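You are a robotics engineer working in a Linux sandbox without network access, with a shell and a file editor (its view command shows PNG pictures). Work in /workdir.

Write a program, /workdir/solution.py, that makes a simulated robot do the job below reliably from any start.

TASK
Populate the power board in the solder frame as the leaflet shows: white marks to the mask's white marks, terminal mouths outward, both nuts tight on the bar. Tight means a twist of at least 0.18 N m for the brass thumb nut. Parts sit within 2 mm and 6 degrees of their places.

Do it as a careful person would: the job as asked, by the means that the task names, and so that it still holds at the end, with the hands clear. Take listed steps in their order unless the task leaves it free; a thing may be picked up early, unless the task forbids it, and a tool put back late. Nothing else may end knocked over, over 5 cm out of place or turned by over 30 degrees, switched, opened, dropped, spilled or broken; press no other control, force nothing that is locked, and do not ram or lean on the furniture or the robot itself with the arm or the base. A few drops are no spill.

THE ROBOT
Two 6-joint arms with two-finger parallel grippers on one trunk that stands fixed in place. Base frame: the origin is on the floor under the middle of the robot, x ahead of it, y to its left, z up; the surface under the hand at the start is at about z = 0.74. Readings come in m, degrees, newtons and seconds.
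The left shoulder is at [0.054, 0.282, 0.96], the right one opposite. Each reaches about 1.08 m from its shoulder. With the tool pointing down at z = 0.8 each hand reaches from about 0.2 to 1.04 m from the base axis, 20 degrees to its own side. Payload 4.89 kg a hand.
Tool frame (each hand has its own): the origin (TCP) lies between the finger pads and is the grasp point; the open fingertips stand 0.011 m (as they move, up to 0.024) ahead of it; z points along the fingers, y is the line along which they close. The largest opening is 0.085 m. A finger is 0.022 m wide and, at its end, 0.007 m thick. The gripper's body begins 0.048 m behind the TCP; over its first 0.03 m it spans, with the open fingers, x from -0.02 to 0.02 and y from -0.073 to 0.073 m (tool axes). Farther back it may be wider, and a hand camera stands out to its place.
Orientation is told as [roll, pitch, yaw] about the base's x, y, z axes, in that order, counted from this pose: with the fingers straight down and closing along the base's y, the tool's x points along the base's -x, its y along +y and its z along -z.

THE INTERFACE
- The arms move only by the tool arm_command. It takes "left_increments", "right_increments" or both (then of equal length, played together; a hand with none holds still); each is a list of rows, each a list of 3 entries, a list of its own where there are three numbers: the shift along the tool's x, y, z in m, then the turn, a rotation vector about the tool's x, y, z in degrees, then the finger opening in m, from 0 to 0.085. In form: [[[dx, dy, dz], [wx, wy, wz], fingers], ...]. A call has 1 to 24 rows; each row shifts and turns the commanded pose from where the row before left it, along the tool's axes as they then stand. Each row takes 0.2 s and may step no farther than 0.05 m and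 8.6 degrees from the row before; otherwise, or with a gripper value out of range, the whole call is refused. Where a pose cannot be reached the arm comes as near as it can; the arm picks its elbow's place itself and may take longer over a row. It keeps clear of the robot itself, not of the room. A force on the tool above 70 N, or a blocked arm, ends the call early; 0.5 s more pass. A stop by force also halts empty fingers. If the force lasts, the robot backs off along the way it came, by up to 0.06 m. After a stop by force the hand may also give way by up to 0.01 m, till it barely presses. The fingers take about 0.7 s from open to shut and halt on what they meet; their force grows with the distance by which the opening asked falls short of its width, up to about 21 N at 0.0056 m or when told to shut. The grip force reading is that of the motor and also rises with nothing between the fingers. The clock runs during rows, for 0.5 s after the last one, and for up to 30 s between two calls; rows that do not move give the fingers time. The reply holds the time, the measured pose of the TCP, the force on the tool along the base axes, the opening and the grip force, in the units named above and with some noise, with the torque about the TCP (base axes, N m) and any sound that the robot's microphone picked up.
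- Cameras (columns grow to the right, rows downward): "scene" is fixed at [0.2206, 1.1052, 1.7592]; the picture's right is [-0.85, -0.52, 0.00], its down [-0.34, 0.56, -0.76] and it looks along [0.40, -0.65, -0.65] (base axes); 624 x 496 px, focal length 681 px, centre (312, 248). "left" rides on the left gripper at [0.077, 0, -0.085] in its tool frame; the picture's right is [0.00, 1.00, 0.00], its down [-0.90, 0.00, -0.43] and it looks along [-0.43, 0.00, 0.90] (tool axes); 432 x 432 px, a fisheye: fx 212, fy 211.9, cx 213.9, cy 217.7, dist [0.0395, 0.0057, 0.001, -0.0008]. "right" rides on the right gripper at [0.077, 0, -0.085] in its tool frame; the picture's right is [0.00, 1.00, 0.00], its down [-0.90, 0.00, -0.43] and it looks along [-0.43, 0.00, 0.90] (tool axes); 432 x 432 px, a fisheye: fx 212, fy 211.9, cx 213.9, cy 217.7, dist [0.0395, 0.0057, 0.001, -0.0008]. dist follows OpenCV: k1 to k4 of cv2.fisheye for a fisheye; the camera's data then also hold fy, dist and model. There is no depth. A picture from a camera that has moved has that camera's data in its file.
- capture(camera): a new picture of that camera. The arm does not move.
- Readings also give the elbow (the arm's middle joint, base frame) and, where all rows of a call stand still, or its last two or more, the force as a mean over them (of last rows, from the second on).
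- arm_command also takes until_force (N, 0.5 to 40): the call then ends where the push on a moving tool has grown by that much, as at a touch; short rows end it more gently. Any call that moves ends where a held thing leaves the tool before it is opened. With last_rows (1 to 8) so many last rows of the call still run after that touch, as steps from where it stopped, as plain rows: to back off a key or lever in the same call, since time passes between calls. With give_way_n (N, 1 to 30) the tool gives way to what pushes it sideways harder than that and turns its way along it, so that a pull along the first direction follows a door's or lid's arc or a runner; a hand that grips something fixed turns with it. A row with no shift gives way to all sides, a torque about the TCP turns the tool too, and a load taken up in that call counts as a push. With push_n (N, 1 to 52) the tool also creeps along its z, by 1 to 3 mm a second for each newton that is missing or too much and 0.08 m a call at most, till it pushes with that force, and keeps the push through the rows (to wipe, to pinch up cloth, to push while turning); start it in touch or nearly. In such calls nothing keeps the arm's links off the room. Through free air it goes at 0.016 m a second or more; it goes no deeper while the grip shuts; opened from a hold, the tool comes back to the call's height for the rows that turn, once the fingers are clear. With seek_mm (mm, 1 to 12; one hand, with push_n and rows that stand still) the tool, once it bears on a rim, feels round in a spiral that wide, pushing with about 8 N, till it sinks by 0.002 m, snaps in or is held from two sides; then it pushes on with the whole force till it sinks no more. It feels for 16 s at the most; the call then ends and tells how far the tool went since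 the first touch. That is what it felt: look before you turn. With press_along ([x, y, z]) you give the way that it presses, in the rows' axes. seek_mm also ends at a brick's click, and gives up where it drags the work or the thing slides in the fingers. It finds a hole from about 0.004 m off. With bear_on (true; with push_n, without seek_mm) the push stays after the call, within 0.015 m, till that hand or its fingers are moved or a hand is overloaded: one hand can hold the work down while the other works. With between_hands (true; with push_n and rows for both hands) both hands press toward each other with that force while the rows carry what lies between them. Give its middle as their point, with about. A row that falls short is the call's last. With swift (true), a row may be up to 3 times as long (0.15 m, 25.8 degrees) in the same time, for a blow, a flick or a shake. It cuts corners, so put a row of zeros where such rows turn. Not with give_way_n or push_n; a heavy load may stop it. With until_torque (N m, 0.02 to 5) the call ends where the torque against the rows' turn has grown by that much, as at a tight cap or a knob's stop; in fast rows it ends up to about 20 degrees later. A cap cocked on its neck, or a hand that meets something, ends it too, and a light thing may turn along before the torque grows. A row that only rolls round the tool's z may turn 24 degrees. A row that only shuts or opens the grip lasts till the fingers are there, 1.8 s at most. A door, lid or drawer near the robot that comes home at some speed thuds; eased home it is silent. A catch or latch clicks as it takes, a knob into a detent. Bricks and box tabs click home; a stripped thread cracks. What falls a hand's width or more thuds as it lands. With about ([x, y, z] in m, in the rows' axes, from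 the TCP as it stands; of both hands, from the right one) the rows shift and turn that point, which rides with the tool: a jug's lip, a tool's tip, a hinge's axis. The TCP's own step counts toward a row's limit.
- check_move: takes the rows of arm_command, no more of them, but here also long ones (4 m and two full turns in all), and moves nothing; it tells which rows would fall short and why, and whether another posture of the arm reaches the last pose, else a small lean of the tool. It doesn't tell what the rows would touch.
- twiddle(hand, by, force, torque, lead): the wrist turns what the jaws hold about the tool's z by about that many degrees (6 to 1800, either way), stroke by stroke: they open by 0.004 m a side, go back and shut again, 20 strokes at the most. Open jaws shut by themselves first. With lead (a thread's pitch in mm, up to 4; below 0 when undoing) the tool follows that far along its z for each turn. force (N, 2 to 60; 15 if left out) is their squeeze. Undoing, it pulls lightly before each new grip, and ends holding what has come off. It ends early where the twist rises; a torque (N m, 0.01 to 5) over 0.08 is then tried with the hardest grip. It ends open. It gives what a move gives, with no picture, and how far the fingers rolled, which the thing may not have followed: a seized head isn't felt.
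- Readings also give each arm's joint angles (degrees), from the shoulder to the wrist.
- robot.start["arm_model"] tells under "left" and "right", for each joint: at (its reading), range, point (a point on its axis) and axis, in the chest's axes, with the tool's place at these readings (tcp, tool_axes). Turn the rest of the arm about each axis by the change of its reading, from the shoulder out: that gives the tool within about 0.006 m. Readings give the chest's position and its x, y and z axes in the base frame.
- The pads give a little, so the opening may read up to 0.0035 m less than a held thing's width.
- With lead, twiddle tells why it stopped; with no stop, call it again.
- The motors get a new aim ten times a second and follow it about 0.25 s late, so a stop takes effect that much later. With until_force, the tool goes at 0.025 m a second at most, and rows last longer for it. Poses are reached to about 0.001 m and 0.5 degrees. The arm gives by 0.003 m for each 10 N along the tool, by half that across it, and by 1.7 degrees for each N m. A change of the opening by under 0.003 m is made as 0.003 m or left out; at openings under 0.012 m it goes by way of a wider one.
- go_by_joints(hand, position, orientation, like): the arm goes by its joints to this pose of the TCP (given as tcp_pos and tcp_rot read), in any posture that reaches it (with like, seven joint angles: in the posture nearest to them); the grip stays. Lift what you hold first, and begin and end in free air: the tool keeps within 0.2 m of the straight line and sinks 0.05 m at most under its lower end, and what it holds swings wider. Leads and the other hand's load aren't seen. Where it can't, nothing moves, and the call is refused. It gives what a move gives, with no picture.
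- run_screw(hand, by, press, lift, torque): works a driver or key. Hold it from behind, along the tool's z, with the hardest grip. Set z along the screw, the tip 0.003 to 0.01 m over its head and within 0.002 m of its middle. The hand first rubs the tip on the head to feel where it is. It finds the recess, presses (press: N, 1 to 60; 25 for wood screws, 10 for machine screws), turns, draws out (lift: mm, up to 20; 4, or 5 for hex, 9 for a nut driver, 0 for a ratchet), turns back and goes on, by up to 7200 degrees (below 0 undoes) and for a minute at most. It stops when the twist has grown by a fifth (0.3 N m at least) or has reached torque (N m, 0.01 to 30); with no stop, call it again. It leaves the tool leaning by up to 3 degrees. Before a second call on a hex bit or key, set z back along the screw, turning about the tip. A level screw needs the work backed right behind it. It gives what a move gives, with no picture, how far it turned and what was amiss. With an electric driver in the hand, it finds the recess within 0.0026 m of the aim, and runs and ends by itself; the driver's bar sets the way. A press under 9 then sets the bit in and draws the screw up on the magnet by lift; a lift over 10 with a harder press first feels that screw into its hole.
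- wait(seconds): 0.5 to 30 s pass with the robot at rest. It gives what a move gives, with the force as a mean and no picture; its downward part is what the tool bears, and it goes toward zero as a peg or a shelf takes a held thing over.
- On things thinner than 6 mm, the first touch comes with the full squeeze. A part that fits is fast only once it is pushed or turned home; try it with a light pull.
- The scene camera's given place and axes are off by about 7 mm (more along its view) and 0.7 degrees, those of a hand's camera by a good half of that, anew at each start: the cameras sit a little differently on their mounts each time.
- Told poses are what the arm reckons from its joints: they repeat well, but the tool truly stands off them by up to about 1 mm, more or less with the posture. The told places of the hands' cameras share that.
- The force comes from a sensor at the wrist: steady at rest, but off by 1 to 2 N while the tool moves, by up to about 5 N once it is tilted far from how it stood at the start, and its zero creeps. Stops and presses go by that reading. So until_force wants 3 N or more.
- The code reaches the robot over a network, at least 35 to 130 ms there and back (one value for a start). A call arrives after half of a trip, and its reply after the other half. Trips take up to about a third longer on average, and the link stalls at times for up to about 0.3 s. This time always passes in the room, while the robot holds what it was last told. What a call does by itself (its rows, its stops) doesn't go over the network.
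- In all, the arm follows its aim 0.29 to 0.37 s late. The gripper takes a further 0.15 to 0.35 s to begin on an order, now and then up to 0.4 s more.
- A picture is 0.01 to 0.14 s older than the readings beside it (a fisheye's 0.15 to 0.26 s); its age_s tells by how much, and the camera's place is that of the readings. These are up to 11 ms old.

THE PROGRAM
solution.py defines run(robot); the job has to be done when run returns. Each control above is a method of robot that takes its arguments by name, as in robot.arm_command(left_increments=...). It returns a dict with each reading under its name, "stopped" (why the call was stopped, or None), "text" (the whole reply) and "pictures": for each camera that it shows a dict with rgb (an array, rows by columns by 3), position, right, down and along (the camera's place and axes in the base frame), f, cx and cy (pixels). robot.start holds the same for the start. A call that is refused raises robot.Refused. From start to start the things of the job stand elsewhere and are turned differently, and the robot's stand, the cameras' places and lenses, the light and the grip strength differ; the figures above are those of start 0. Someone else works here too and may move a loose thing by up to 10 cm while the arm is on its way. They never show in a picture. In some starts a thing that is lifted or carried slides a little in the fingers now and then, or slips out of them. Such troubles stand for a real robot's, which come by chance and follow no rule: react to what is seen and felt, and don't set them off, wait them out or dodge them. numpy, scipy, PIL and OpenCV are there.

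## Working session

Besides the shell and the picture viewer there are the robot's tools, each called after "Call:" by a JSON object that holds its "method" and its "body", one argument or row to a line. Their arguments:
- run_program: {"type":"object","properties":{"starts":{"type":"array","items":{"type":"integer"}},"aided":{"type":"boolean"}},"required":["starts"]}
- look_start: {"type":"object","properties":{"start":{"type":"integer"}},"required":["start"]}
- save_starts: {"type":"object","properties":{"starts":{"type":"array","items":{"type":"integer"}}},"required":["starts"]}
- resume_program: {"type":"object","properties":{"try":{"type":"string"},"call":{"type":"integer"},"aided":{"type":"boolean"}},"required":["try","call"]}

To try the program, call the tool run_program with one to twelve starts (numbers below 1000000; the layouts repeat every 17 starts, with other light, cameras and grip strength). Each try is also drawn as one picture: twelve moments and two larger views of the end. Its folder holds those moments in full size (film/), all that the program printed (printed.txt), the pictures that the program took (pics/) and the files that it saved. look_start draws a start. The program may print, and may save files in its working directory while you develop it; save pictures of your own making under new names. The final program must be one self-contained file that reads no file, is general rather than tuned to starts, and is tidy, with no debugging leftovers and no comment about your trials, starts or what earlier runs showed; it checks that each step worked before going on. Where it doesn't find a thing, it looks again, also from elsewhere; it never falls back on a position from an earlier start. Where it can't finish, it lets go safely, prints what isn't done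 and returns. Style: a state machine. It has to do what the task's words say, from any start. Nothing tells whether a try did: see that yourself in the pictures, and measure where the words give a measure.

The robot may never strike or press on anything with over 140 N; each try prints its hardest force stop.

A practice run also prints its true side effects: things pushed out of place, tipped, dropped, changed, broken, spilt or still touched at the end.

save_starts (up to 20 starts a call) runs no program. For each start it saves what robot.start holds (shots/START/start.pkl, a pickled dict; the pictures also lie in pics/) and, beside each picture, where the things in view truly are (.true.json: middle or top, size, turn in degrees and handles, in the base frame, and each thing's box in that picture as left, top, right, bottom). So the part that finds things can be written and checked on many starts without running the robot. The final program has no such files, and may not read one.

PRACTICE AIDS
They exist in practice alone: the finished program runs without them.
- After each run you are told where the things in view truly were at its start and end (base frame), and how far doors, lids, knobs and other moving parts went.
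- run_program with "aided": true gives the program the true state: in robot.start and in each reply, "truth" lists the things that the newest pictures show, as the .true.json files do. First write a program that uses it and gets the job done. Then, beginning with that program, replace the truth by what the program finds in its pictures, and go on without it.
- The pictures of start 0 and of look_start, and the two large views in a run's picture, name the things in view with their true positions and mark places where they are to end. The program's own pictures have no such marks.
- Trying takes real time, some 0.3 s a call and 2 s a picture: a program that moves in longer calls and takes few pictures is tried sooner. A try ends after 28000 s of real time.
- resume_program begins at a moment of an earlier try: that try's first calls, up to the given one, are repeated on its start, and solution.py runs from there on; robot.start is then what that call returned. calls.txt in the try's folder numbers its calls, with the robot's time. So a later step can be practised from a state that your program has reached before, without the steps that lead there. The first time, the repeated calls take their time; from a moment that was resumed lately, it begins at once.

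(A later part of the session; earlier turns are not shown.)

```bash
cd /workdir; cat src/h_*.py
```

```text
# ---------------------------------------------------------------- choosing grips

NO_WAY = -99.0
PICK_PLAY, PLACE_PLAY, NUT_OPENING = 5 * MM, 2.5 * MM, 34 * MM


@lru_cache
def gripper_points(width, play):
    """Points on the edges of a gripper that stands open by play around a thing of this width."""
    points = []
    for k, piece in enumerate(gripper_pieces(width + play)):
        faces = ConvexHull(piece).simplices
        for a, b in {tuple(sorted(pair)) for pair in np.vstack([faces[:, :2], faces[:, 1:], faces[:, ::2]])}:
            if k < 2 and min(piece[a, 2], piece[b, 2]) < piece[:, 2].max() and np.any(piece[a, :2] != piece[b, :2]):
                continue
            step = 0.0025 if k < 4 else 0.008 if k < 11 else 0.02
            points.append(np.linspace(piece[a], piece[b], int(np.linalg.norm(piece[a] - piece[b]) / step) + 2))
    points = np.vstack(points) + (tip_reach(width) - tip_reach(width + play)) * Z
    return points[np.unique(np.round(points / (1.2 * MM)), axis=0, return_index=True)[1]]


@lru_cache
def gripper_boxes(width):
    """Middles and half sizes of boxes that hold the gripper as it comes, shuts, opens and leaves."""
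    boxes = []
    for k, (shut, wide) in enumerate(zip(gripper_pieces(width), gripper_pieces(width + 8 * MM))):
        both, margin = np.vstack([shut, wide, wide - 0.025 * Z]), (0.7 if k < 4 else 3) * MM
        boxes.append([(both.max(0) + both.min(0)) / 2, np.ptp(both, axis=0) / 2 + margin])
    return np.array(boxes, np.float32).transpose(1, 0, 2)


def grippers_clear(steps, width, other_width, count=None, spare=0.0):
    """For a stack of poses of one gripper in the frame of another: do their first pieces stay apart?"""
    def parted(R, t, mine, theirs):
        centres, sizes = theirs[0] @ R.transpose(0, 2, 1) + t[:, None], theirs[1] @ abs(R).transpose(0, 2, 1)
        return (abs(centres[:, None] - mine[0][:, None]) > sizes[:, None] + mine[1][:, None] + spare).any(3)

    a, b = gripper_boxes(width)[:, :count], gripper_boxes(other_width)[:, :count]
    R, t = steps[:, :3, :3].astype(np.float32), steps[:, :3, 3].astype(np.float32)
    back = parted(R.transpose(0, 2, 1), -np.einsum("nij,ni->nj", R, t), b, a)
    return (parted(R, t, a, b) | back.transpose(0, 2, 1)).all((1, 2))


class Grips:
    """Ways to hold a thing: tool poses in its frame, the width between the pads, and how firm the hold is."""

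    def __init__(self, tools, widths, merits):
        self.tools, self.widths, self.merits = np.array(tools), np.array(widths), np.array(merits)

    def __getitem__(self, chosen):
        return Grips(self.tools[chosen], self.widths[chosen], self.merits[chosen])


def contact_patch(solid, closing):
    """Points of the face that a pad bears on, moved to the solid's middle plane."""
    across, depth = np.cross(Z, closing), solid @ closing
    face = solid[depth > depth.max() - 0.45 * MM] @ np.array([across, Z]).T
    grid = block(np.arange(-24, 24.1), np.arange(-23.5, 40), [0])[:, :2] * MM + [face[:, 0].mean(), 0]
    grid = grid[inside(face, grid, 0.2 * MM)]
    return grid[:, :1] * across + grid[:, 1:] * Z + (depth.max() + depth.min()) / 2 * closing


def hold_merit(patch, tools, width):
    """For a stack of tool poses: how well the pads hold this patch against turning and pushing."""
    p = np.einsum("npi,nij->npj", patch - tools[:, None, :3, 3], tools[:, :3, :3])
    depth = np.minimum(11 * MM - abs(p[..., 0]), tip_reach(width) - p[..., 2])
    weight = (depth > MM) * (p[..., 2] > tip_reach(width) - 0.036) + 1e-9
    middle = weight @ patch / weight.sum(1)[:, None]
    spread = np.sqrt(np.sum(weight * np.sum((patch - middle[:, None]) ** 2, 2), 1) / weight.sum(1))
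    lever = np.linalg.norm((middle - patch.mean(0))[:, :2], axis=1)
    merit = np.minimum(spread / (4.5 * MM), 1) + 0.5 * np.minimum(depth.max(1) / (8 * MM), 1) - lever / (25 * MM)
    return np.where((depth.max(1) > 3.5 * MM) & (spread > 1.8 * MM), merit, NO_WAY)


@lru_cache
def grips_of(kind):
    tools, widths, merits = [], [], []
    tilts = range(-180, 180, 15) if kind in PARTS else range(-50, 51, 10)
    for closing, solid in kind.faces:
        width, patch = round(float(np.ptp(solid @ closing)), 4), contact_patch(solid, closing)
        width = next((known for known in set(widths) if abs(known - width) < 0.5 * MM), width)
        poses = []
        for tilt in tilts:
            T = axes(closing, -Z, patch.mean(0)) @ turn(Y, tilt)
            first = put(inv(T), patch)[:, 2].min() - 0.5 * MM - tip_reach(width)
            poses += [T @ shift(aside * MM, 0, first + depth * MM)
                      for aside in range(-16, 17, 4) for depth in (5, 7.5, 10, 13, 16, 20, 25)]
        poses = np.array(poses)
        merit = hold_merit(patch, poses, width)
        poses, merit = poses[merit > 0], merit[merit > 0]
        poses, merit = np.concatenate([poses, poses @ turn(Z, 180)]), np.tile(merit, 2)
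        for other in kind.solids:
            if not inside(other, patch.mean(0)[None])[0]:
                corners = np.vstack(gripper_pieces(width)) if kind in LARGE else gripper_points(width, 0.0)[::2]
                points = corners @ poses[:, :3, :3].transpose(0, 2, 1) + poses[:, None, :3, 3]
                clear = (points[..., 2].min(1) > other[:, 2].max() + 3 * MM if kind in LARGE
                         else ~inside(other, points, 0.2 * MM).any(1))
                poses, merit = poses[clear], merit[clear]
        tools, widths, merits = tools + list(poses), widths + [width] * len(poses), merits + list(merit)
    if kind.borders:
        tools = np.array(tools)
        stripe_shows = np.clip(1.5 * unit(tools[:, :2, :3] @ LENS)[:, 0], -1, 0) * (tools[:, 2, 2] < -0.55)
        merits = merits - 0.3 * stripe_shows - 0.15
    return Grips(tools, widths, merits)


def grips_for(thing):
    """The grips of its kind; on a round thing that lies, so turned that some of them close level."""
    grips, up = grips_of(thing.kind), thing.T[2, :3]
    if not thing.kind.borders or abs(up[2]) > 0.9:
        return grips
    return Grips(turn(Z, np.degrees(np.arctan2(up[1], up[0]))) @ grips.tools, grips.widths, grips.merits)


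def ease(side, tools):
    """For a stack of tool poses: up to 0 the more easily the arm takes them, NO_WAY if it cannot."""
    q = posture(side, tools)
    value = (np.minimum(q["spare"] / 0.03, 1) - 1) * 0.25 - (q["roll"] / 166) ** 4 * 0.2 - (q["swing"] / 72) ** 4 * 0.3
    return np.where(reaches(side, tools), value, NO_WAY)


def rate(side, T, grips, relief, play, enough):
    """How good each grip is for taking or leaving a thing at pose T; enough is the room that would do."""
    tools = T @ grips.tools
    tilt = np.degrees(np.arccos(np.clip(-tools[:, 2, 2], -1, 1)))
    value = np.full(len(tools), NO_WAY)
    k = np.flatnonzero(tilt < 56)
    value[k] = (grips.merits[k] - 0.8 * (tilt[k] / 45) ** 2 - 0.6 * abs(tools[k, 2, 1]) * (T[2, 2] < 0.9)
                + np.minimum(ease(side, tools[k]), ease(side, raised(tools[k], 0.03))))
    for width in np.unique(grips.widths):
        points = gripper_points(width, play)
        for sample in (points[points[:, 2] > points[:, 2].max() - MM], points[::7], points) if relief else ():
            k = np.flatnonzero((value > NO_WAY / 2) & (grips.widths == width))
            room = np.concatenate([relief.room(tools[part], sample) for part in np.array_split(k, len(k) // 800 + 1)])
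            value[k] += np.where(room > 0, (np.minimum(room / enough, 1) - 1) * (sample is points), NO_WAY)
    return value


def rate_pick(side, thing, grips, relief):
    return rate(side, thing.T, grips, relief, PICK_PLAY, 4 * MM)


def rate_place(side, goals, grips, relief, sink=1.2 * MM, play=PLACE_PLAY):
    """For each grip, the value of the best of these equally good goals, and which that is.

    sink and play are what is kept in hand for a grip that turns out deeper or wider than it was meant.
    """
    values = np.array([rate(side, raised(goal, -sink), grips, relief, play, 2 * MM) for goal in goals])
    return values.max(0), values.argmax(0)


def meeting(left, right, station):
    """Given both tools' poses in a held thing's frame: its easiest pose over the station, or None."""
    down, across = unit(left[:3, 2] + right[:3, 2]), unit(right[:3, 2] - left[:3, 2])
    poses = np.array([turn(Z, a) @ turn(Y, b) @ turn(X, c) @ axes(Y, -Z) @ inv(axes(across, down))
                      for a in (0, 20, -20, 40, -40) for b in (0, 20, -20, 40, -40) for c in (0, 15, -15)])
    corners = np.vstack([put(tool, np.vstack(gripper_pieces(0.04))) for tool in (left, right)])
    poses[:, :3, 3] = station
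    poses[:, 2, 3] = SAFE - (poses[:, 2, :3] @ corners.T).min(1)
    value = -0.003 * np.array([angle_between(poses[0], T) for T in poses]) - 3 * (poses[:, 2, 3] - SAFE)
    for side, tool in zip(SIDES, (left, right)):
        value += np.minimum(ease(side, poses @ tool), ease(side, poses @ tool @ shift(0, 0, -0.09)))
    return poses[np.argmax(value)] if value.max() > NO_WAY / 2 else None


def spread_sample(values, count):
    """Indices of usable values: all of the best ones, and ever fewer of the rest."""
    order = np.argsort(-values)[:np.sum(values > NO_WAY / 2)]
    return order[np.unique((np.linspace(0, 1, count) ** 2 * (len(order) - 1)).astype(int))] if len(order) else order


def best_handover(side, giving, give_values, taking, take_values, station, spare=0.0):
    """The best pair of grips for passing a thing from this side's hand to the other: (value, give, take, pose)."""
    givers = spread_sample(give_values, 260)
    takers = spread_sample(take_values, 260 if len(givers) > 20 else 3000)
    a, b = (index.ravel() for index in np.meshgrid(givers, takers))
    facing = np.sum(giving.tools[a, :3, 2] * taking.tools[b, :3, 2], 1)
    value = give_values[a] + take_values[b] - 0.4 * facing ** 2
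    order = np.argsort(-value)
    order = order[(facing[order] < 0.58) & (facing[order] > -0.72)]
    tries = 0
    for chunk in np.array_split(order, len(order) // 1500 + 1):
        steps = np.linalg.inv(giving.tools[a[chunk]]) @ taking.tools[b[chunk]]
        widths = np.c_[giving.widths[a[chunk]], taking.widths[b[chunk]]]
        clear = np.ones(len(chunk), bool)
        for pair in np.unique(widths, axis=0):
            for count in (4, None):
                k = clear & (widths == pair).all(1)
                clear[k] = grippers_clear(steps[k], *pair, count, spare)
        for k in chunk[clear]:
            tools = [giving.tools[a[k]], taking.tools[b[k]]]
            T, tries = meeting(*(tools if side == "left" else tools[::-1]), station), tries + 1
            if T is not None:
                return value[k], a[k], b[k], T
            if tries > 60:
                return None
    return None


def other_side(side):
    return SIDES[side == "left"]


def plan_carry(world, thing, goals, station=None, sink=1.2 * MM):
    """The best first grip for bringing a thing to one of the goals: (value, side, grip), or None.

    With a station, the thing may be passed from hand to hand there.
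    """
    grips = grips_for(thing)
    here, there = Relief(world, thing.at, thing), Relief(world, goals[0][:3, 3], thing)
    picks = {side: rate_pick(side, thing, grips, here) for side in SIDES}
    places = {side: rate_place(side, goals, grips, there, sink)[0] for side in SIDES}
    plans = []
    for side in SIDES:
        direct = picks[side] + places[side]
        plans.append((direct.max(), side, np.argmax(direct)))
        if station is not None:
            pair = best_handover(side, grips, picks[side], grips, places[other_side(side)], station, MM)
            plans += [(pair[0] - 0.7, side, pair[1])] if pair else []
    value, side, k = max(plans)
    return (value, side, grips[[k]]) if value > NO_WAY / 2 else None


def open_space(world, skip=(), foam_too=True):
    """A chart of how far each cell is from the table's edge and from the things on it."""
    free = world.table.astype(np.uint8)
    for thing in world.things:
        if thing not in skip and (foam_too or thing.kind is not FOAM):
            paint(free, thing.T, thing.kind.corners, 0)
    for pad in [] if foam_too else world.all(FOAM):
        rim = np.zeros_like(free)
        paint(rim, pad.T, FOAM.corners, 1)
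        free[rim > cv2.erode(rim, disc(0.002))] = 0
    return cv2.distanceTransform(free, cv2.DIST_L2, 5) * CHART_STEP


def middle_ground(points):
    """Up to 0 the better both arms reach these points from above."""
    return -sum(np.maximum(np.linalg.norm(points[..., :2] - HIP[:2] * [1, s], axis=-1) - 0.84, 0) for s in (1, -1)) * 6


def choose_station(world):
    """A place that both arms reach and where a part that slips lands on the table, off the frame."""
    points = chart_points(0.0)
    space = open_space(world, [thing for thing in world.things if thing.kind is not FRAME])
    value = np.minimum(space, 0.09) * 12 + middle_ground(points) - 2.5 * abs(points[..., 1]) - (points[..., 0] < 0.64)
    return points[np.unravel_index(np.argmax(value), CHART_SHAPE)]


def resting_spots(world, kind, lie, skip, count=1200):
    """Poses, turned from lie about the upright, at which a thing lies free; and how good each is."""
    small = kind in PARTS
    space, ground = open_space(world, skip, not small), world.heights(world.all(FOAM))
    corners = put(pose(lie[:3, :3]), kind.corners)
    rim = along_loop(corners[hull_order(corners[:, :2])] * [1, 1, 0], 0.008)[0]
    cells = chart_points(ground)[::5, ::5][space[::5, ::5] > 0.008]
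    liking = middle_ground(cells) * (1 if small else 0.2) - np.linalg.norm((cells - lie[:3, 3])[:, :2], axis=1)
    turns = np.array([turn(Z, yaw) for yaw in range(0, 360, 30 if small else 15)])
    room = np.array([space[chart_cells(cells[:, None] + put(T, np.vstack([rim, rim * 0.7, rim * 0.35])))].min(1)
                     for T in turns])
    k, cell = np.nonzero(room > 0.005)
    values = np.minimum(room[k, cell] / (0.03 if small else 0.015), 1) + liking[cell]
    best = np.argsort(-values)[:count * 3:3]
    poses = turns[k[best]] @ lie
    poses[:, :3, 3] = cells[cell[best]] - corners[:, 2].min() * Z
    return poses, values[best]


def best_reach(side, poses, grips, values):
    """For a stack of poses of a thing: the best value that this arm gets there with one of these grips."""
    k = spread_sample(values, 40)
    tools = poses[:, None] @ grips.tools[k]
    return np.max(values[k] + ease(side, tools), 1, initial=NO_WAY)


def plan_shift(world, thing, goals, station):
    """A free spot to put a thing down first, from which it can be brought to a goal: (spot, plan), or None."""
    grips = grips_for(thing)
    poses, values = resting_spots(world, thing.kind, thing.T, [thing] * (thing.kind in LARGE))
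    here = Relief(world, thing.at, thing)
    values = values + np.maximum(*(best_reach(side, poses, grips, rate_pick(side, thing, grips, here))
                                   for side in SIDES))
    if goals and thing.kind in LARGE:
        there = Relief(world, goals[0][:3, 3], thing)
        ends = {side: rate_place(side, goals, grips, there)[0] for side in SIDES}
        values = values + np.maximum(*(best_reach(side, poses, grips, ends[side]) for side in SIDES))
    was, tried = thing.T, []
    for spot in poses[np.argsort(-values)[:np.sum(values > NO_WAY / 2)]]:
        if len(tried) < 6 and all(apart(spot, T) > 0.03 or angle_between(spot, T) > 40 for T in tried):
            tried.append(spot)
            plan, thing.T = plan_carry(world, thing, [spot], sink=-MM), spot
            onward = plan and (not goals or plan_carry(world, thing, goals, station))
            thing.T = was
            if onward:
                return spot, plan
    return None


def plan_stroke(world, side, nut):
    """The longest run of tool poses, 10 degrees apart, in which this arm can turn a nut clockwise on its stud."""
    relief, best = Relief(world, nut.at, nut), []
    for tilt in (0, 10, -10, 20, -20, 30, -30):
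        grip = axes(Y, -Z) @ turn(Y, tilt) @ shift(0, 0, 3.5 * MM - tip_reach(0.025))
        tools = np.array([flat(*nut.at, yaw_of(nut.T) - yaw) @ grip for yaw in range(0, 720, 10)])
        usable = reaches(side, raised(tools, -THREAD)) & reaches(side, raised(tools, 0.015))
        usable &= relief.room(raised(tools, -THREAD), gripper_points(0.025, NUT_OPENING - 0.025)) > 0
        roll, run = posture(side, tools)["roll"], []
        for k, T in enumerate(tools):
            run = run + [T] if usable[k] and (abs(roll[k] - roll[k - 1]) < 90 if run else k % 3 == 0) else []
            best = run if len(run) > len(best) + 3 * (tilt != 0) else best
    return np.array(best[:(len(best) - 1) // 3 * 3 + 1])


def choose_gazes(world, side, target, distance, count, facing=0 * Z):
    """Tool poses that show a point from well spread sides, in the order of the wrist's roll; and their worth."""
    choices = np.array(list(product(range(-180, 180, 20), (-25, -10, 5, 20, 32, 44), distance * np.array([1, 1.2, 1.5]),
                                    (-0.75, 0, 0.75))))
    tools = np.array([gaze(target, *choice) for choice in choices])
    points, rays = gripper_points(WIDEST, 0.0)[::3], unit(tools[:, :3, :3] @ LENS + tools[:, :3, 3] - target)
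    value = (ease(side, tools) - abs(np.degrees(np.arccos(rays[:, 2])) - 38) / 45
             - 1.2 * (choices[:, 2] / distance - 1) - 0.4 * abs(choices[:, 3]))
    low = (tools[:, 2, :3] @ points.T).min(1) + tools[:, 2, 3]
    value[(low < LOW) | (world.leaflet_room(points @ tools[:, :3, :3].transpose(0, 2, 1)
                                            + tools[:, None, :3, 3]).min(1) < 0.012)] = NO_WAY
    tops = world.heights([thing for thing in world.things if thing.kind in LARGE or thing.distance(target) > 0])
    sights = (target + block((-0.007, 0.007), (-0.007, 0.007), [0])[:, None, None]
              + rays[:, None] * np.arange(0.012, 0.08, 0.004)[:, None])
    value += 3 * rays @ facing - 2 * (tops[chart_cells(sights)] > sights[..., 2] - TABLE).any(2).mean(0)
    chosen, spread, worth = [], np.ones(len(tools)), 0.0
    while len(chosen) < count and value.max() > NO_WAY / 2:
        chosen.append(np.argmax(value + 2.2 * spread))
        worth += 3 + value[chosen[-1]] + 2.2 * spread[chosen[-1]]
        spread = np.minimum(spread, np.linalg.norm(rays - rays[chosen[-1]], axis=1) * (count / 3.3))
        value[chosen[-1]] = NO_WAY
    return sorted(tools[chosen], key=lambda T: posture(side, T)["roll"]), worth
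```

```bash
cd /workdir; sed -n 1,290p src/i_*.py
```

```text
# ---------------------------------------------------------------- the job, as a state machine

SNUG, TIGHT = 0.12, 0.2
HOME = 2.3 * MM
MOST_TRIES, MOST_SURVEYS = 14, 8


class Step:
    """One thing to put in: the leaflet's step that it belongs to, its kind and its pose in the frame."""

    def __init__(self, stage, kind, at, height, yaw=0):
        self.stage, self.kind = stage, kind
        self.seat = flat(at[0] * MM, at[1] * MM, height, yaw)
        self.tries = 0

    def goals(self, frame):
        return [frame.T @ self.seat @ turn(Z, yaw) for yaw in self.kind.alike]


def leaflet_steps():
    steps = [Step(2, BOARD, (0, 0), LEDGE * MM), Step(3, MASK, (0, 0), PLATE_TOP * MM)]
    steps += [Step(stage, kind, at, BOARD_TOP * MM - kind.bottom, yaw) for stage, kind, at, yaw in WINDOWS]
    steps += [Step(8, BAR, (0, POSTS[0][1]), SHOULDER * MM)]
    return steps + [Step(9, NUT, at, BAR_TOP * MM + THREAD - NUT.bottom) for at in POSTS]


def overlap(thing, T, kind, margin):
    """Does a thing, seen from above, reach into the outline of another kind at pose T?"""
    other = Thing(kind, T)
    return any(a.distance(point) < margin for a, b in ((thing, other), (other, thing))
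               for point in [b.at, *put(b.T, b.kind.corners[::max(len(b.kind.corners) // 24, 1)])])


class Job:
    """Each state is a method that does one thing, checks it and names the next state."""

    def __init__(self, robot):
        self.world = World()
        self.arms = {side: Arm(robot, side, self.world) for side in SIDES}
        for side, arm in self.arms.items():
            arm.partner = self.arms[other_side(side)]
        self.todo = leaflet_steps()
        self.state, self.surveys, self.setbacks = "calibrate", 0, 0
        self.thing = self.arm = self.grip = self.goal = self.spot = self.station = self.passing = self.release = None
        self.aside, self.passes, self.presses, self.stroke, self.turned = False, 0, 0, None, 0

    def run(self):
        while self.state != "done":
            try:
                self.state = getattr(self, self.state)()
            except (Setback, self.arms["left"].robot.Refused) as trouble:
                print(f"Setback in state {self.state}: {trouble}")
                self.setbacks += 1
                self.state = ("done" if self.setbacks > 45 else "finish" if self.setbacks > 40
                              else "find_dropped" if isinstance(trouble, Dropped) else "recover")

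    @property
    def step(self):
        return self.todo[0]

    def goals(self):
        """The poses that the thing at hand is on its way to."""
        return [self.spot] if self.spot is not None else self.step.goals(self.world.frame)

    def use(self, arm):
        arm.partner.park()
        self.arm = arm
        return arm

    def pictures(self, target, distance, count, sides=SIDES, facing=0 * Z):
        """Views of a point from several sides, by the arm that is better placed for it."""
        offers = [(*choose_gazes(self.world, side, target, distance, count, facing), self.arms[side]) for side in sides]
        tools, _, arm = max(offers, key=lambda offer: offer[1] + 0.5 * (offer[2] is self.arm))
        arm.partner.park()
        arm.opening, views = WIDEST, []
        for T in tools[::-1] if posture(arm.side, arm.T)["roll"] > 0 else tools:
            arm.travel(T, LOW)
            views.append(arm.look())
        self.arm = self.arm if self.arm and self.arm.held else arm
        return views

    def overview(self, shifted=0.0):
        views = []
        for arm, columns in zip(self.arms.values(), ((0.4, 0.62, 0.18), (-0.26, -0.48, -0.04))):
            self.use(arm).opening = WIDEST
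            for x, tilt, row in ((0.73, 0, columns), (1.0, 12, sorted(columns, key=abs))):
                for y in row:
                    arm.travel(within_reach(arm.side, gaze(np.array([x, y + shifted, TABLE]), 0, tilt, 0.27), 0.01))
                    views.append(arm.look())
        return views

    # ---- finding out where things are

    def calibrate(self):
        """Find the frame, and on it how each camera truly sits on its hand."""
        self.surveys += 1
        views = self.overview(0.03 * (self.surveys - 1))
        self.world.map_table(views)
        T, score = match_flat(FRAME, chart(views, PLATE_TOP * MM, FRAME.colour))
        for arm in list(self.arms.values())[::-1]:
            around_frame = self.pictures(T[:3, 3] + 0.15 * (arm.rest[1, 3] - T[1, 3]) * Y, 0.17, 6, [arm.side])
            share, T, mount = fit_mount(T, around_frame)
            if score < 0.25 or share < 0.58:
                return "calibrate" if self.surveys < 3 else "finish"
            arm.mount, arm.blur = mount, 2
            views += around_frame
            for view in views:
                view.mount(view.arm.mount)
        self.world.things = [Thing(FRAME, orient(FRAME, T, around_frame)[0], FINE)]
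        self.world.map_table(views)
        self.take_stock(views)
        return "choose"

    def take_stock(self, views):
        world = self.world
        world.things = [thing for thing in world.things if thing.kind is FRAME or thing.seat is not None]
        for kind in (FOAM, BAR, MASK, BOARD):
            if not world.all(kind):
                world.find_large(kind, views)
        world.find_parts(views, world.frame.at, 2.0)
        self.station = choose_station(world)

    def survey(self):
        """Look over the whole table again, from other places."""
        self.surveys += 1
        if self.surveys > MOST_SURVEYS:
            return "finish"
        views = self.overview(0.05 * (self.surveys % 3 - 1))
        views += self.pictures(self.world.frame.at, 0.17, 3)
        self.find_frame_in(views)
        self.take_stock(views)
        return "choose"

    def find_frame_in(self, views):
        world = self.world
        if world.fit_frame(views_of(world.frame.at, views), True):
            return True
        masked = any(mask.seat is not None for mask in world.all(MASK))
        kind = MASK if masked else FRAME
        T, score = match_flat(kind, chart(views, (MASK_TOP if masked else PLATE_TOP) * MM, kind.colour))
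        was = world.frame.T
        world.move_frame(min(level(T, 0.0) @ FRAME.turns, key=lambda turned: angle_between(turned, was)))
        if score > 0.15 and world.fit_frame(views_of(world.frame.at, views), True):
            return True
        world.move_frame(was)
        return False

    def find_frame(self):
        """The frame is not where it was: look for it with a free hand."""
        busy = [arm for arm in self.arms.values() if arm.held]
        sides = [busy[0].partner.side] if busy else SIDES
        self.step.tries += 1
        if self.find_frame_in(self.pictures(self.world.frame.at, 0.2, 3, sides)) and self.step.tries < MOST_TRIES:
            return "carry" if busy else "choose"
        return "set_down" if busy else "survey"

    def choose(self):
        """Choose the thing for the leaflet's next step."""
        self.aside, self.spot = False, None
        if not self.todo or self.step.tries >= MOST_TRIES:
            return "finish"
        self.step.tries += 1
        kind, loose = self.step.kind, [thing for thing in self.world.things if thing.seat is None]
        needed = sum(step.kind is kind for step in self.todo)
        fitting = sorted((thing for thing in loose if thing.kind is kind), key=lambda thing: -thing.merit)[:needed]
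        unsure = [thing for thing in loose if thing.kind in PARTS and thing.doubt > FINE
                  and thing.kind.shades[0] == kind.shades[0]]
        if not fitting + unsure:
            return "survey"
        if self.step.tries % 4 == 0:
            fitting = fitting[::-1]
        self.thing = (fitting + sorted(unsure, key=lambda thing: thing.merit))[0]
        return "look"

    def look(self):
        """Close-ups of the thing and of what lies around it."""
        world, thing = self.world, self.thing
        if thing.kind in LARGE:
            views = self.pictures(thing.at, 0.18, 3)
            if not world.fit_loose(thing, views):
                world.find_large(thing.kind, views)
                return "choose"
            world.renew(views, thing.at, thing.kind.radius + 0.02)
            return "plan"
        views = self.pictures(thing.at, 0.145, 4)
        if world.in_window(thing) and world.fit_sunk(thing, views):
            return "plan"
        world.things.remove(thing)
        world.renew(views, thing.at, 0.06)
        found = [other for other in world.loose_parts() if other.distance(thing.at) < 0.012 and other.doubt == FINE
                 and other.kind is thing.kind and world.fit_part(other, views)]
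        if not found:
            return "choose"
        thing = self.thing = min(found, key=lambda other: other.distance(thing.at))
        for end in (1, -1):
            if thing.sureness < 0.45:
                views += self.pictures(thing.at, 0.13, 2, facing=end * thing.T[:3, 2 - (abs(thing.T[2, 2]) > 0.9)])
                world.fit_part(thing, views[-5:])
                thing.T, thing.sureness = orient(thing.kind, thing.T, world.unhidden(views, thing.at, thing))
        return "plan" if self.aside or thing.kind is self.step.kind else "choose"

    # ---- moving a thing

    def plan(self):
        """Choose a hand and a grip; first clear away what is in the way, or move the thing to a better place."""
        world, thing = self.world, self.thing
        self.spot, self.passes, self.presses = None, 0, 0
        goals = [] if self.aside else self.goals()
        others = [other for other in world.loose_parts() if other is not thing]
        for nut in world.all(NUT) if goals and thing.kind is NUT else ():
            if apart(nut.T, goals[0]) < THREAD + 3 * MM:
                self.thing = nut
                return "take_nut"
        blockers = [other for other in others if goals and overlap(other, goals[0], thing.kind, 0.004)
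                    or thing.kind in LARGE and overlap(other, thing.T, thing.kind, -0.002)]
        station = self.station if thing.kind in PARTS else None
        plan = None
        if not blockers:
            plan = goals and plan_carry(world, thing, goals, station)
            if not plan or plan[0] < 0.3:
                self.spot, plan = plan_shift(world, thing, goals, station) or (None, plan)
        if not plan:
            near = sorted((other for other in others if thing.distance(other.at) < 0.045),
                          key=lambda other: thing.distance(other.at))
            if self.aside or not blockers + near:
                return "choose"
            self.thing, self.aside = (blockers + near)[self.step.tries // 3 % len(blockers or near)], True
            return "look"
        self.use(self.arms[plan[1]])
        self.grip = plan[2]
        return "pick"

    def pick(self):
        """Come over the thing, make sure that it is still there, take it and lift it."""
        arm, thing, width = self.arm, self.thing, self.grip.widths[0]
        relief, goal = Relief(self.world, thing.at, thing), thing.T @ self.grip.tools
        play = next((play for play in (0.012, 0.009, 0.007) if relief.room(goal, gripper_points(width, play))[0] > MM),
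                    PICK_PLAY)
        arm.opening = float(width + play)
        arm.travel(within_reach(arm.side, goal[0] @ shift(0, 0, -0.04)))
        if not self.world.confirm(thing, arm.look()):
            return "look_again"
        goal = thing.T @ self.grip.tools[0]
        arm.follow([within_reach(arm.side, goal @ shift(0, 0, -0.028))])
        if arm.feel(goal) > 3 * MM or not arm.shut(thing, width):
            arm.fingers(width + play)
            arm.back_off(0.035)
            return "look_again"
        arm.rise()
        share, _ = arm.fit_grip([arm.look()], marks=self.spot is None)
        return "carry" if share > 0.55 else "inspect"

    def look_again(self):
        self.step.tries += 1
        return "look" if self.step.tries < MOST_TRIES else "finish"

    def carry(self):
        """Decide from how the thing sits in the fingers: put it down with this grip, or pass it to the other hand."""
        arm, goals = self.arm, self.goals()
        held, relief = Grips([inv(arm.grip)], [arm.width], [1.0]), Relief(self.world, goals[0][:3, 3], self.thing)
        value, which = rate_place(arm.side, goals, held, relief, -0.3 * MM if self.spot is None else -3 * MM, 0.0)
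        self.passing = None
        if self.thing.kind in PARTS and self.spot is None and self.passes < 3 and value[0] < (-0.9 if self.passes else -0.4):
            grips = grips_of(self.thing.kind)
            pair = best_handover(arm.side, held, np.zeros(1), grips,
                                 rate_place(arm.partner.side, goals, grips, relief)[0], self.station)
            if pair and pair[0] > value[0] + 0.8:
                self.passing = (grips[[pair[2]]], pair[3])
                return "hand_over"
        if value[0] < NO_WAY / 2:
            return "set_down"
        self.goal = inv(self.world.frame.T) @ goals[which[0]]
        return "put_in" if self.spot is None else "put_aside"

    def inspect(self):
        """Hold the thing before the other hand's camera to see how it sits in the fingers."""
        arm, other = self.arm, self.arm.partner
        views = [arm.look()]
        middle = arm.grip[:3, 3]
        for side, roll in ((1, 90), (-1, 90), (1, -90), (-1, -90)) if self.thing.kind in PARTS else ():
            lens = shift(middle) @ axes(Z * side, unit(Y * side - 0.2 * Z)) @ turn(Z, roll) @ shift(0, 0.017, -0.15)
            lens[:3, :3] = Rotation.from_matrix(lens[:3, :3]).as_matrix()
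            tools = [shift(-middle), shift(-middle) @ lens @ inv(pose(LENS_AXES, LENS))]
            T = meeting(*(tools if arm.side == "left" else tools[::-1]), self.station)
            if T is not None and grippers_clear((inv(tools[0]) @ tools[1])[None], arm.width, 0.076)[0]:
                arm.travel(T @ tools[0])
                views, other.opening = [arm.look()], WIDEST
                other.travel(T @ tools[1] @ shift(0, 0, -0.08), still=0)
```

```bash
cd /workdir; sed -n 291,560p src/i_*.py
```

```text
                other.follow([T @ tools[1]], still=2)
                views.append(other.look())
                other.back_off(0.08)
                break
        share, _ = arm.fit_grip(views, wide=True, marks=self.spot is None)
        other.park()
        return "carry" if share > 0.5 else "set_down"

    def hand_over(self):
        """Pass the thing to the other hand, which takes it as it has to go in."""
        giver, taker, thing = self.arm, self.arm.partner, self.thing
        (grip, T), self.passes = self.passing, self.passes + 1
        planned, width = giver.grip, grip.widths[0]
        giver.travel(T @ inv(planned))
        views = [giver.look()]
        taker.opening = float(width + 8 * MM)
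        taker.travel(T @ grip.tools[0] @ shift(0, 0, -0.1), still=0)
        taker.follow([T @ grip.tools[0] @ shift(0, 0, -0.04)], still=2)
        share, offset = giver.fit_grip(views + [taker.look()])
        goal = shift(offset) @ thing.T @ grip.tools[0]
        clear = grippers_clear((inv(giver.T) @ thing.T @ grip.tools[0] @ shift(0, 0, -1.5 * MM))[None], giver.width, width)
        if share < 0.5 or not clear[0] and outline_gap(thing.kind, planned, giver.grip) > 1.5 * MM \
                or angle_between(planned, giver.grip) > 20:
            taker.back_off(0.07)
            taker.park()
            return "inspect" if share < 0.5 else "carry"
        taker.follow([goal @ shift(0, 0, -0.025)])
        short = taker.feel(goal, 3.5)
        thing.T = shift(offset) @ thing.T
        if short > 3 * MM or not taker.shut(thing, width):
            taker.fingers(width + 8 * MM)
            taker.back_off(0.1)
            taker.park()
            return "inspect"
        giver.let_go(8 * MM)
        self.arm = taker
        giver.back_off(0.04)
        share, _ = taker.fit_grip([taker.look(), giver.look()])
        giver.back_off(0.06)
        giver.park()
        return "carry" if share > 0.5 else "inspect"

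    def put_in(self):
        """Look at the frame and the grip once more from above the place, then lower the thing and feel it home."""
        world, arm, thing = self.world, self.arm, self.thing
        was, grip = world.frame.T @ self.goal @ inv(arm.grip), arm.grip
        arm.travel(arm.lifted(was))
        view = arm.look()
        if arm.fit_grip([view])[0] < 0.5 or outline_gap(thing.kind, grip, arm.grip) > 2.5 * MM:
            self.presses += 1
            return "inspect" if self.presses < 5 else "set_down"
        if thing.kind not in (BOARD, MASK) and not world.fit_frame([view]):
            return "find_frame"
        goal = world.frame.T @ self.goal @ inv(arm.grip)
        if apart(goal, was) > 4 * MM or angle_between(goal, was) > 15:
            return "carry"
        arm.follow([arm.lifted(goal, SAFE - 0.006)])
        if self.seat(goal):
            self.release = (arm, inv(world.frame.T) @ arm.T)
            arm.let_go()
            arm.rise()
            if thing.kind is NUT:
                thing.T = world.frame.T @ self.goal
            return "take_nut" if thing.kind is NUT else "check"
        arm.rise()
        self.presses += 1
        return "set_down" if self.presses > 3 else "find_frame" if thing.kind in LARGE else "inspect"

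    def seat(self, goal):
        """Lower the held thing until it bears, and feel for the way in if it bears too high."""
        arm = self.arm

        def height():
            return arm.T[2, 3] - goal[2, 3]

        down = (-arm.T[2, :3]).tolist()
        arm.feel(raised(goal, -1.5 * MM))
        if HOME < height() < 0.016:
            arm.feel(raised(goal, -1.5 * MM), 8.0)
        if HOME < height() < 6 * MM and self.thing.kind.borders:
            axis, start = shift(self.thing.at), arm.aim
            for yaw in (6, 12, -6, -12, 18, -18):
                arm.follow([raised(axis @ turn(Z, yaw) @ inv(axis) @ start, 0.5 * MM)])
                arm.feel(raised(arm.aim, goal[2, 3] - arm.aim[2, 3] - 1.5 * MM))
                if height() < HOME:
                    break
        if HOME < height() < 0.016:
            arm.send([], still=3, push_n=8, seek_mm=3, press_along=down)
        return -6 * MM < height() < HOME

    def check(self):
        """See that the thing sits in its place, right way round."""
        world, thing, kind = self.world, self.thing, self.thing.kind
        marked = (world.frame.T @ self.goal)[:3, :3] @ (-X if kind.borders else -Y if kind is TERMINAL else 0 * Z)
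        for close in (True,) if marked.any() else (False, True):
            views = self.pictures(thing.at + 0.004 * Z, 0.135, 3, facing=marked) if close else [self.arm.look()]
            off = world.misplacement(thing, self.goal, views)
            limit = 0.9 if kind in LARGE else 20 if kind is NUT else 3.2 if kind.borders and self.presses < 3 else 5.0
            if off and off[0] < 1.8 * MM and off[1] < limit and (close or thing.sureness > 0.3):
                thing.seat, thing.doubt = self.goal, SEATED
                world.move_frame(world.frame.T)
                self.todo.pop(0)
                return "choose"
        self.presses += 1
        if off and kind.borders and off[0] < 1.8 * MM and off[1] < 30 and self.presses < 6:
            return "straighten"
        return "look_again"

    def straighten(self):
        """Take a round part again where it was let go, and turn it in its window until mark meets mark."""
        world, thing = self.world, self.thing
        arm, tool = self.use(self.release[0]), world.frame.T @ self.release[1]
        arm.opening = float(arm.width + 4 * MM)
        arm.travel(arm.lifted(raised(tool, 0.03)))
        arm.feel(tool)
        if arm.shut(thing, arm.width):
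            axis, yaw = shift(thing.at), yaw_of(world.frame.T @ self.goal @ inv(thing.T))
            arm.follow([axis @ turn(Z, yaw * k / 4) @ inv(axis) @ arm.aim for k in (1, 2, 3, 4)], still=2)
        arm.let_go()
        arm.rise()
        return "check"

    def put_aside(self):
        """Put the thing down on a free spot."""
        arm = self.arm
        arm.travel(arm.lifted(self.spot @ inv(arm.grip)))
        arm.fit_grip([arm.look()], marks=False)
        goal = self.spot @ inv(arm.grip)
        arm.follow([arm.lifted(goal, SAFE - 0.006)])
        if all(arm.feel(raised(goal, -2 * MM), force) > 7 * MM for force in (3.0, 5.0)):
            arm.rise()
            self.world.things.append(Thing(self.thing.kind, self.spot))
            raise Setback("the spot is not free")
        self.thing.doubt = ROUGH
        arm.let_go(7 * MM)
        arm.back_off(0.03)
        return "choose" if self.aside else "look_again"

    def set_down(self):
        """With no way to go on with this grip, find a spot and a way to lie at which the thing can be left."""
        arm, thing, kind = self.arm, self.thing, self.thing.kind
        held, best = Grips([inv(arm.grip)], [arm.width], [1.0]), []
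        lies = [rest @ half for rest in kind.rests for half in (HALF_TURNS if kind in PARTS else HALF_TURNS[:1])]
        for lie in [rest @ turn(Z, yaw) for rest in lies for yaw in range(0, 180, 15 if kind.round else 180)]:
            tool = lie @ inv(arm.grip)
            sunk = put(lie, kind.corners)[:, 2].min() - put(tool, np.vstack(gripper_pieces(arm.width)))[:, 2].min()
            best.append((-tool[2, 2] - 60 * max(sunk + MM, 0), lie))
        lie = max(best, key=lambda item: item[0])[1]
        poses, values = resting_spots(self.world, kind, shift(self.station) @ lie, [thing])
        values = values + best_reach(arm.side, poses, held, np.zeros(1))
        spots = poses[np.argsort(-values)[:60]]
        if not len(spots) or values.max() < NO_WAY / 2:
            raise Setback("there is no free spot")
        room = [Relief(self.world, T[:3, 3], thing).room(raised(T, 0.004)[None] @ held.tools,
                                                       gripper_points(arm.width, 0.007))[0] for T in spots[::6]]
        self.spot = spots[::6][np.argmax(np.minimum(room, 0.004))]
        return "put_aside"

    # ---- the nuts

    def take_nut(self):
        """Bring the fingers round the nut on its stud, with the hand that can turn it farthest at a stroke."""
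        world, nut = self.world, self.thing
        stroke, arm = max(((plan_stroke(world, side, nut), arm) for side, arm in self.arms.items()),
                          key=lambda offer: len(offer[0]) + 4 * (offer[1] is self.arm))
        if len(stroke) < 4:
            return "finish"
        self.use(arm).opening = NUT_OPENING
        arm.travel(within_reach(arm.side, raised(stroke[0], 0.03)))
        was = nut.at.copy()
        if not world.confirm(nut, arm.look()):
            return "look_again"
        self.stroke, self.turned = shift((nut.at - was) * [1, 1, 0]) @ stroke, 0
        self.goal = raised(self.step.seat, -THREAD)
        arm.follow([raised(self.stroke[0], 0.015)])
        if arm.feel(self.stroke[0]) > 3 * MM:
            raise Setback("the fingers do not go round the nut")
        return "run_down"

    def turn_nut(self, slowly=False, **options):
        """One stroke: shut, turn along the thread, open and turn back; True if the twist ended it."""
        arm, nut = self.arm, self.thing
        stroke = self.stroke[:8] if slowly else self.stroke
        left = max(nut.at[2] - TABLE - self.goal[2, 3], 0)
        sinks = np.minimum(np.arange(len(stroke)) / 36 * PITCH, left)
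        arm.fingers(0.0)
        if not 0.021 < arm.gap < 0.028:
            arm.fingers(NUT_OPENING)
            raise Setback("the nut is not between the fingers")
        stopped = arm.spin([raised(T, -sink - min(sink, 0.4 * MM)) for T, sink in zip(stroke, sinks)], slowly, **options)
        k = int(np.argmin([angle_between(T, arm.T) for T in stroke]))
        nut.T, self.stroke = raised(nut.T, -sinks[k]), raised(self.stroke, -sinks[k])
        self.turned += 10 * max(k, 6)
        arm.fingers(NUT_OPENING)
        arm.spin(self.stroke[k::-1])
        return bool(stopped)

    def run_down(self):
        """Turn the nut on until the twist rises."""
        if self.turned > 11 * 360:
            self.arm.rise()
            return "look_again"
        return "tighten" if self.turn_nut(until_torque=SNUG) else "run_down"

    def tighten(self):
        """Twist until the wrist has felt the torque; then once more without a stop, as a stop turns back a little."""
        if not self.turn_nut(True, until_torque=TIGHT):
            return "run_down"
        self.turn_nut(True)
        self.arm.rise()
        return "check"

    # ---- when something goes wrong, and the end

    def find_dropped(self):
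        """Look below the hand for what has slipped out of it."""
        world, arm, thing = self.world, self.arm, self.thing
        for each in self.arms.values():
            each.held = None
        self.part_hands()
        arm.rise()
        world.things.remove(thing)
        below = np.r_[thing.at[:2], TABLE]
        views = self.pictures(below, 0.22, 3)
        if thing.kind in LARGE:
            world.find_large(thing.kind, views)
        else:
            world.find_parts(views, below, 0.2)
        return "choose"

    def part_hands(self):
        left, right = self.arms.values()
        if apart(left.T, right.T) < 0.2:
            for arm in (left, right):
                if not arm.held:
                    arm.fingers(min(arm.gap + 0.008, WIDEST))
                    arm.back_off(0.08)

    def recover(self):
        """After a move that ended early: get clear, and take up the step again."""
        self.step.tries += 1
        self.part_hands()
        self.arm.rise()
        if self.arm.held:
            return "carry" if self.step.tries < MOST_TRIES else "set_down"
        return "choose" if self.world.things else "calibrate"

    def finish(self):
        if self.arm and self.arm.held and self.setbacks <= 40:
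            self.todo[0].tries, self.aside = MOST_TRIES, True
            return "set_down"
        for arm in self.arms.values():
            arm.park()
        for step in self.todo:
            print(f"Not done: step {step.stage}, the {step.kind.name}.")
        return "done"


def run(robot):
    Job(robot).run()
```

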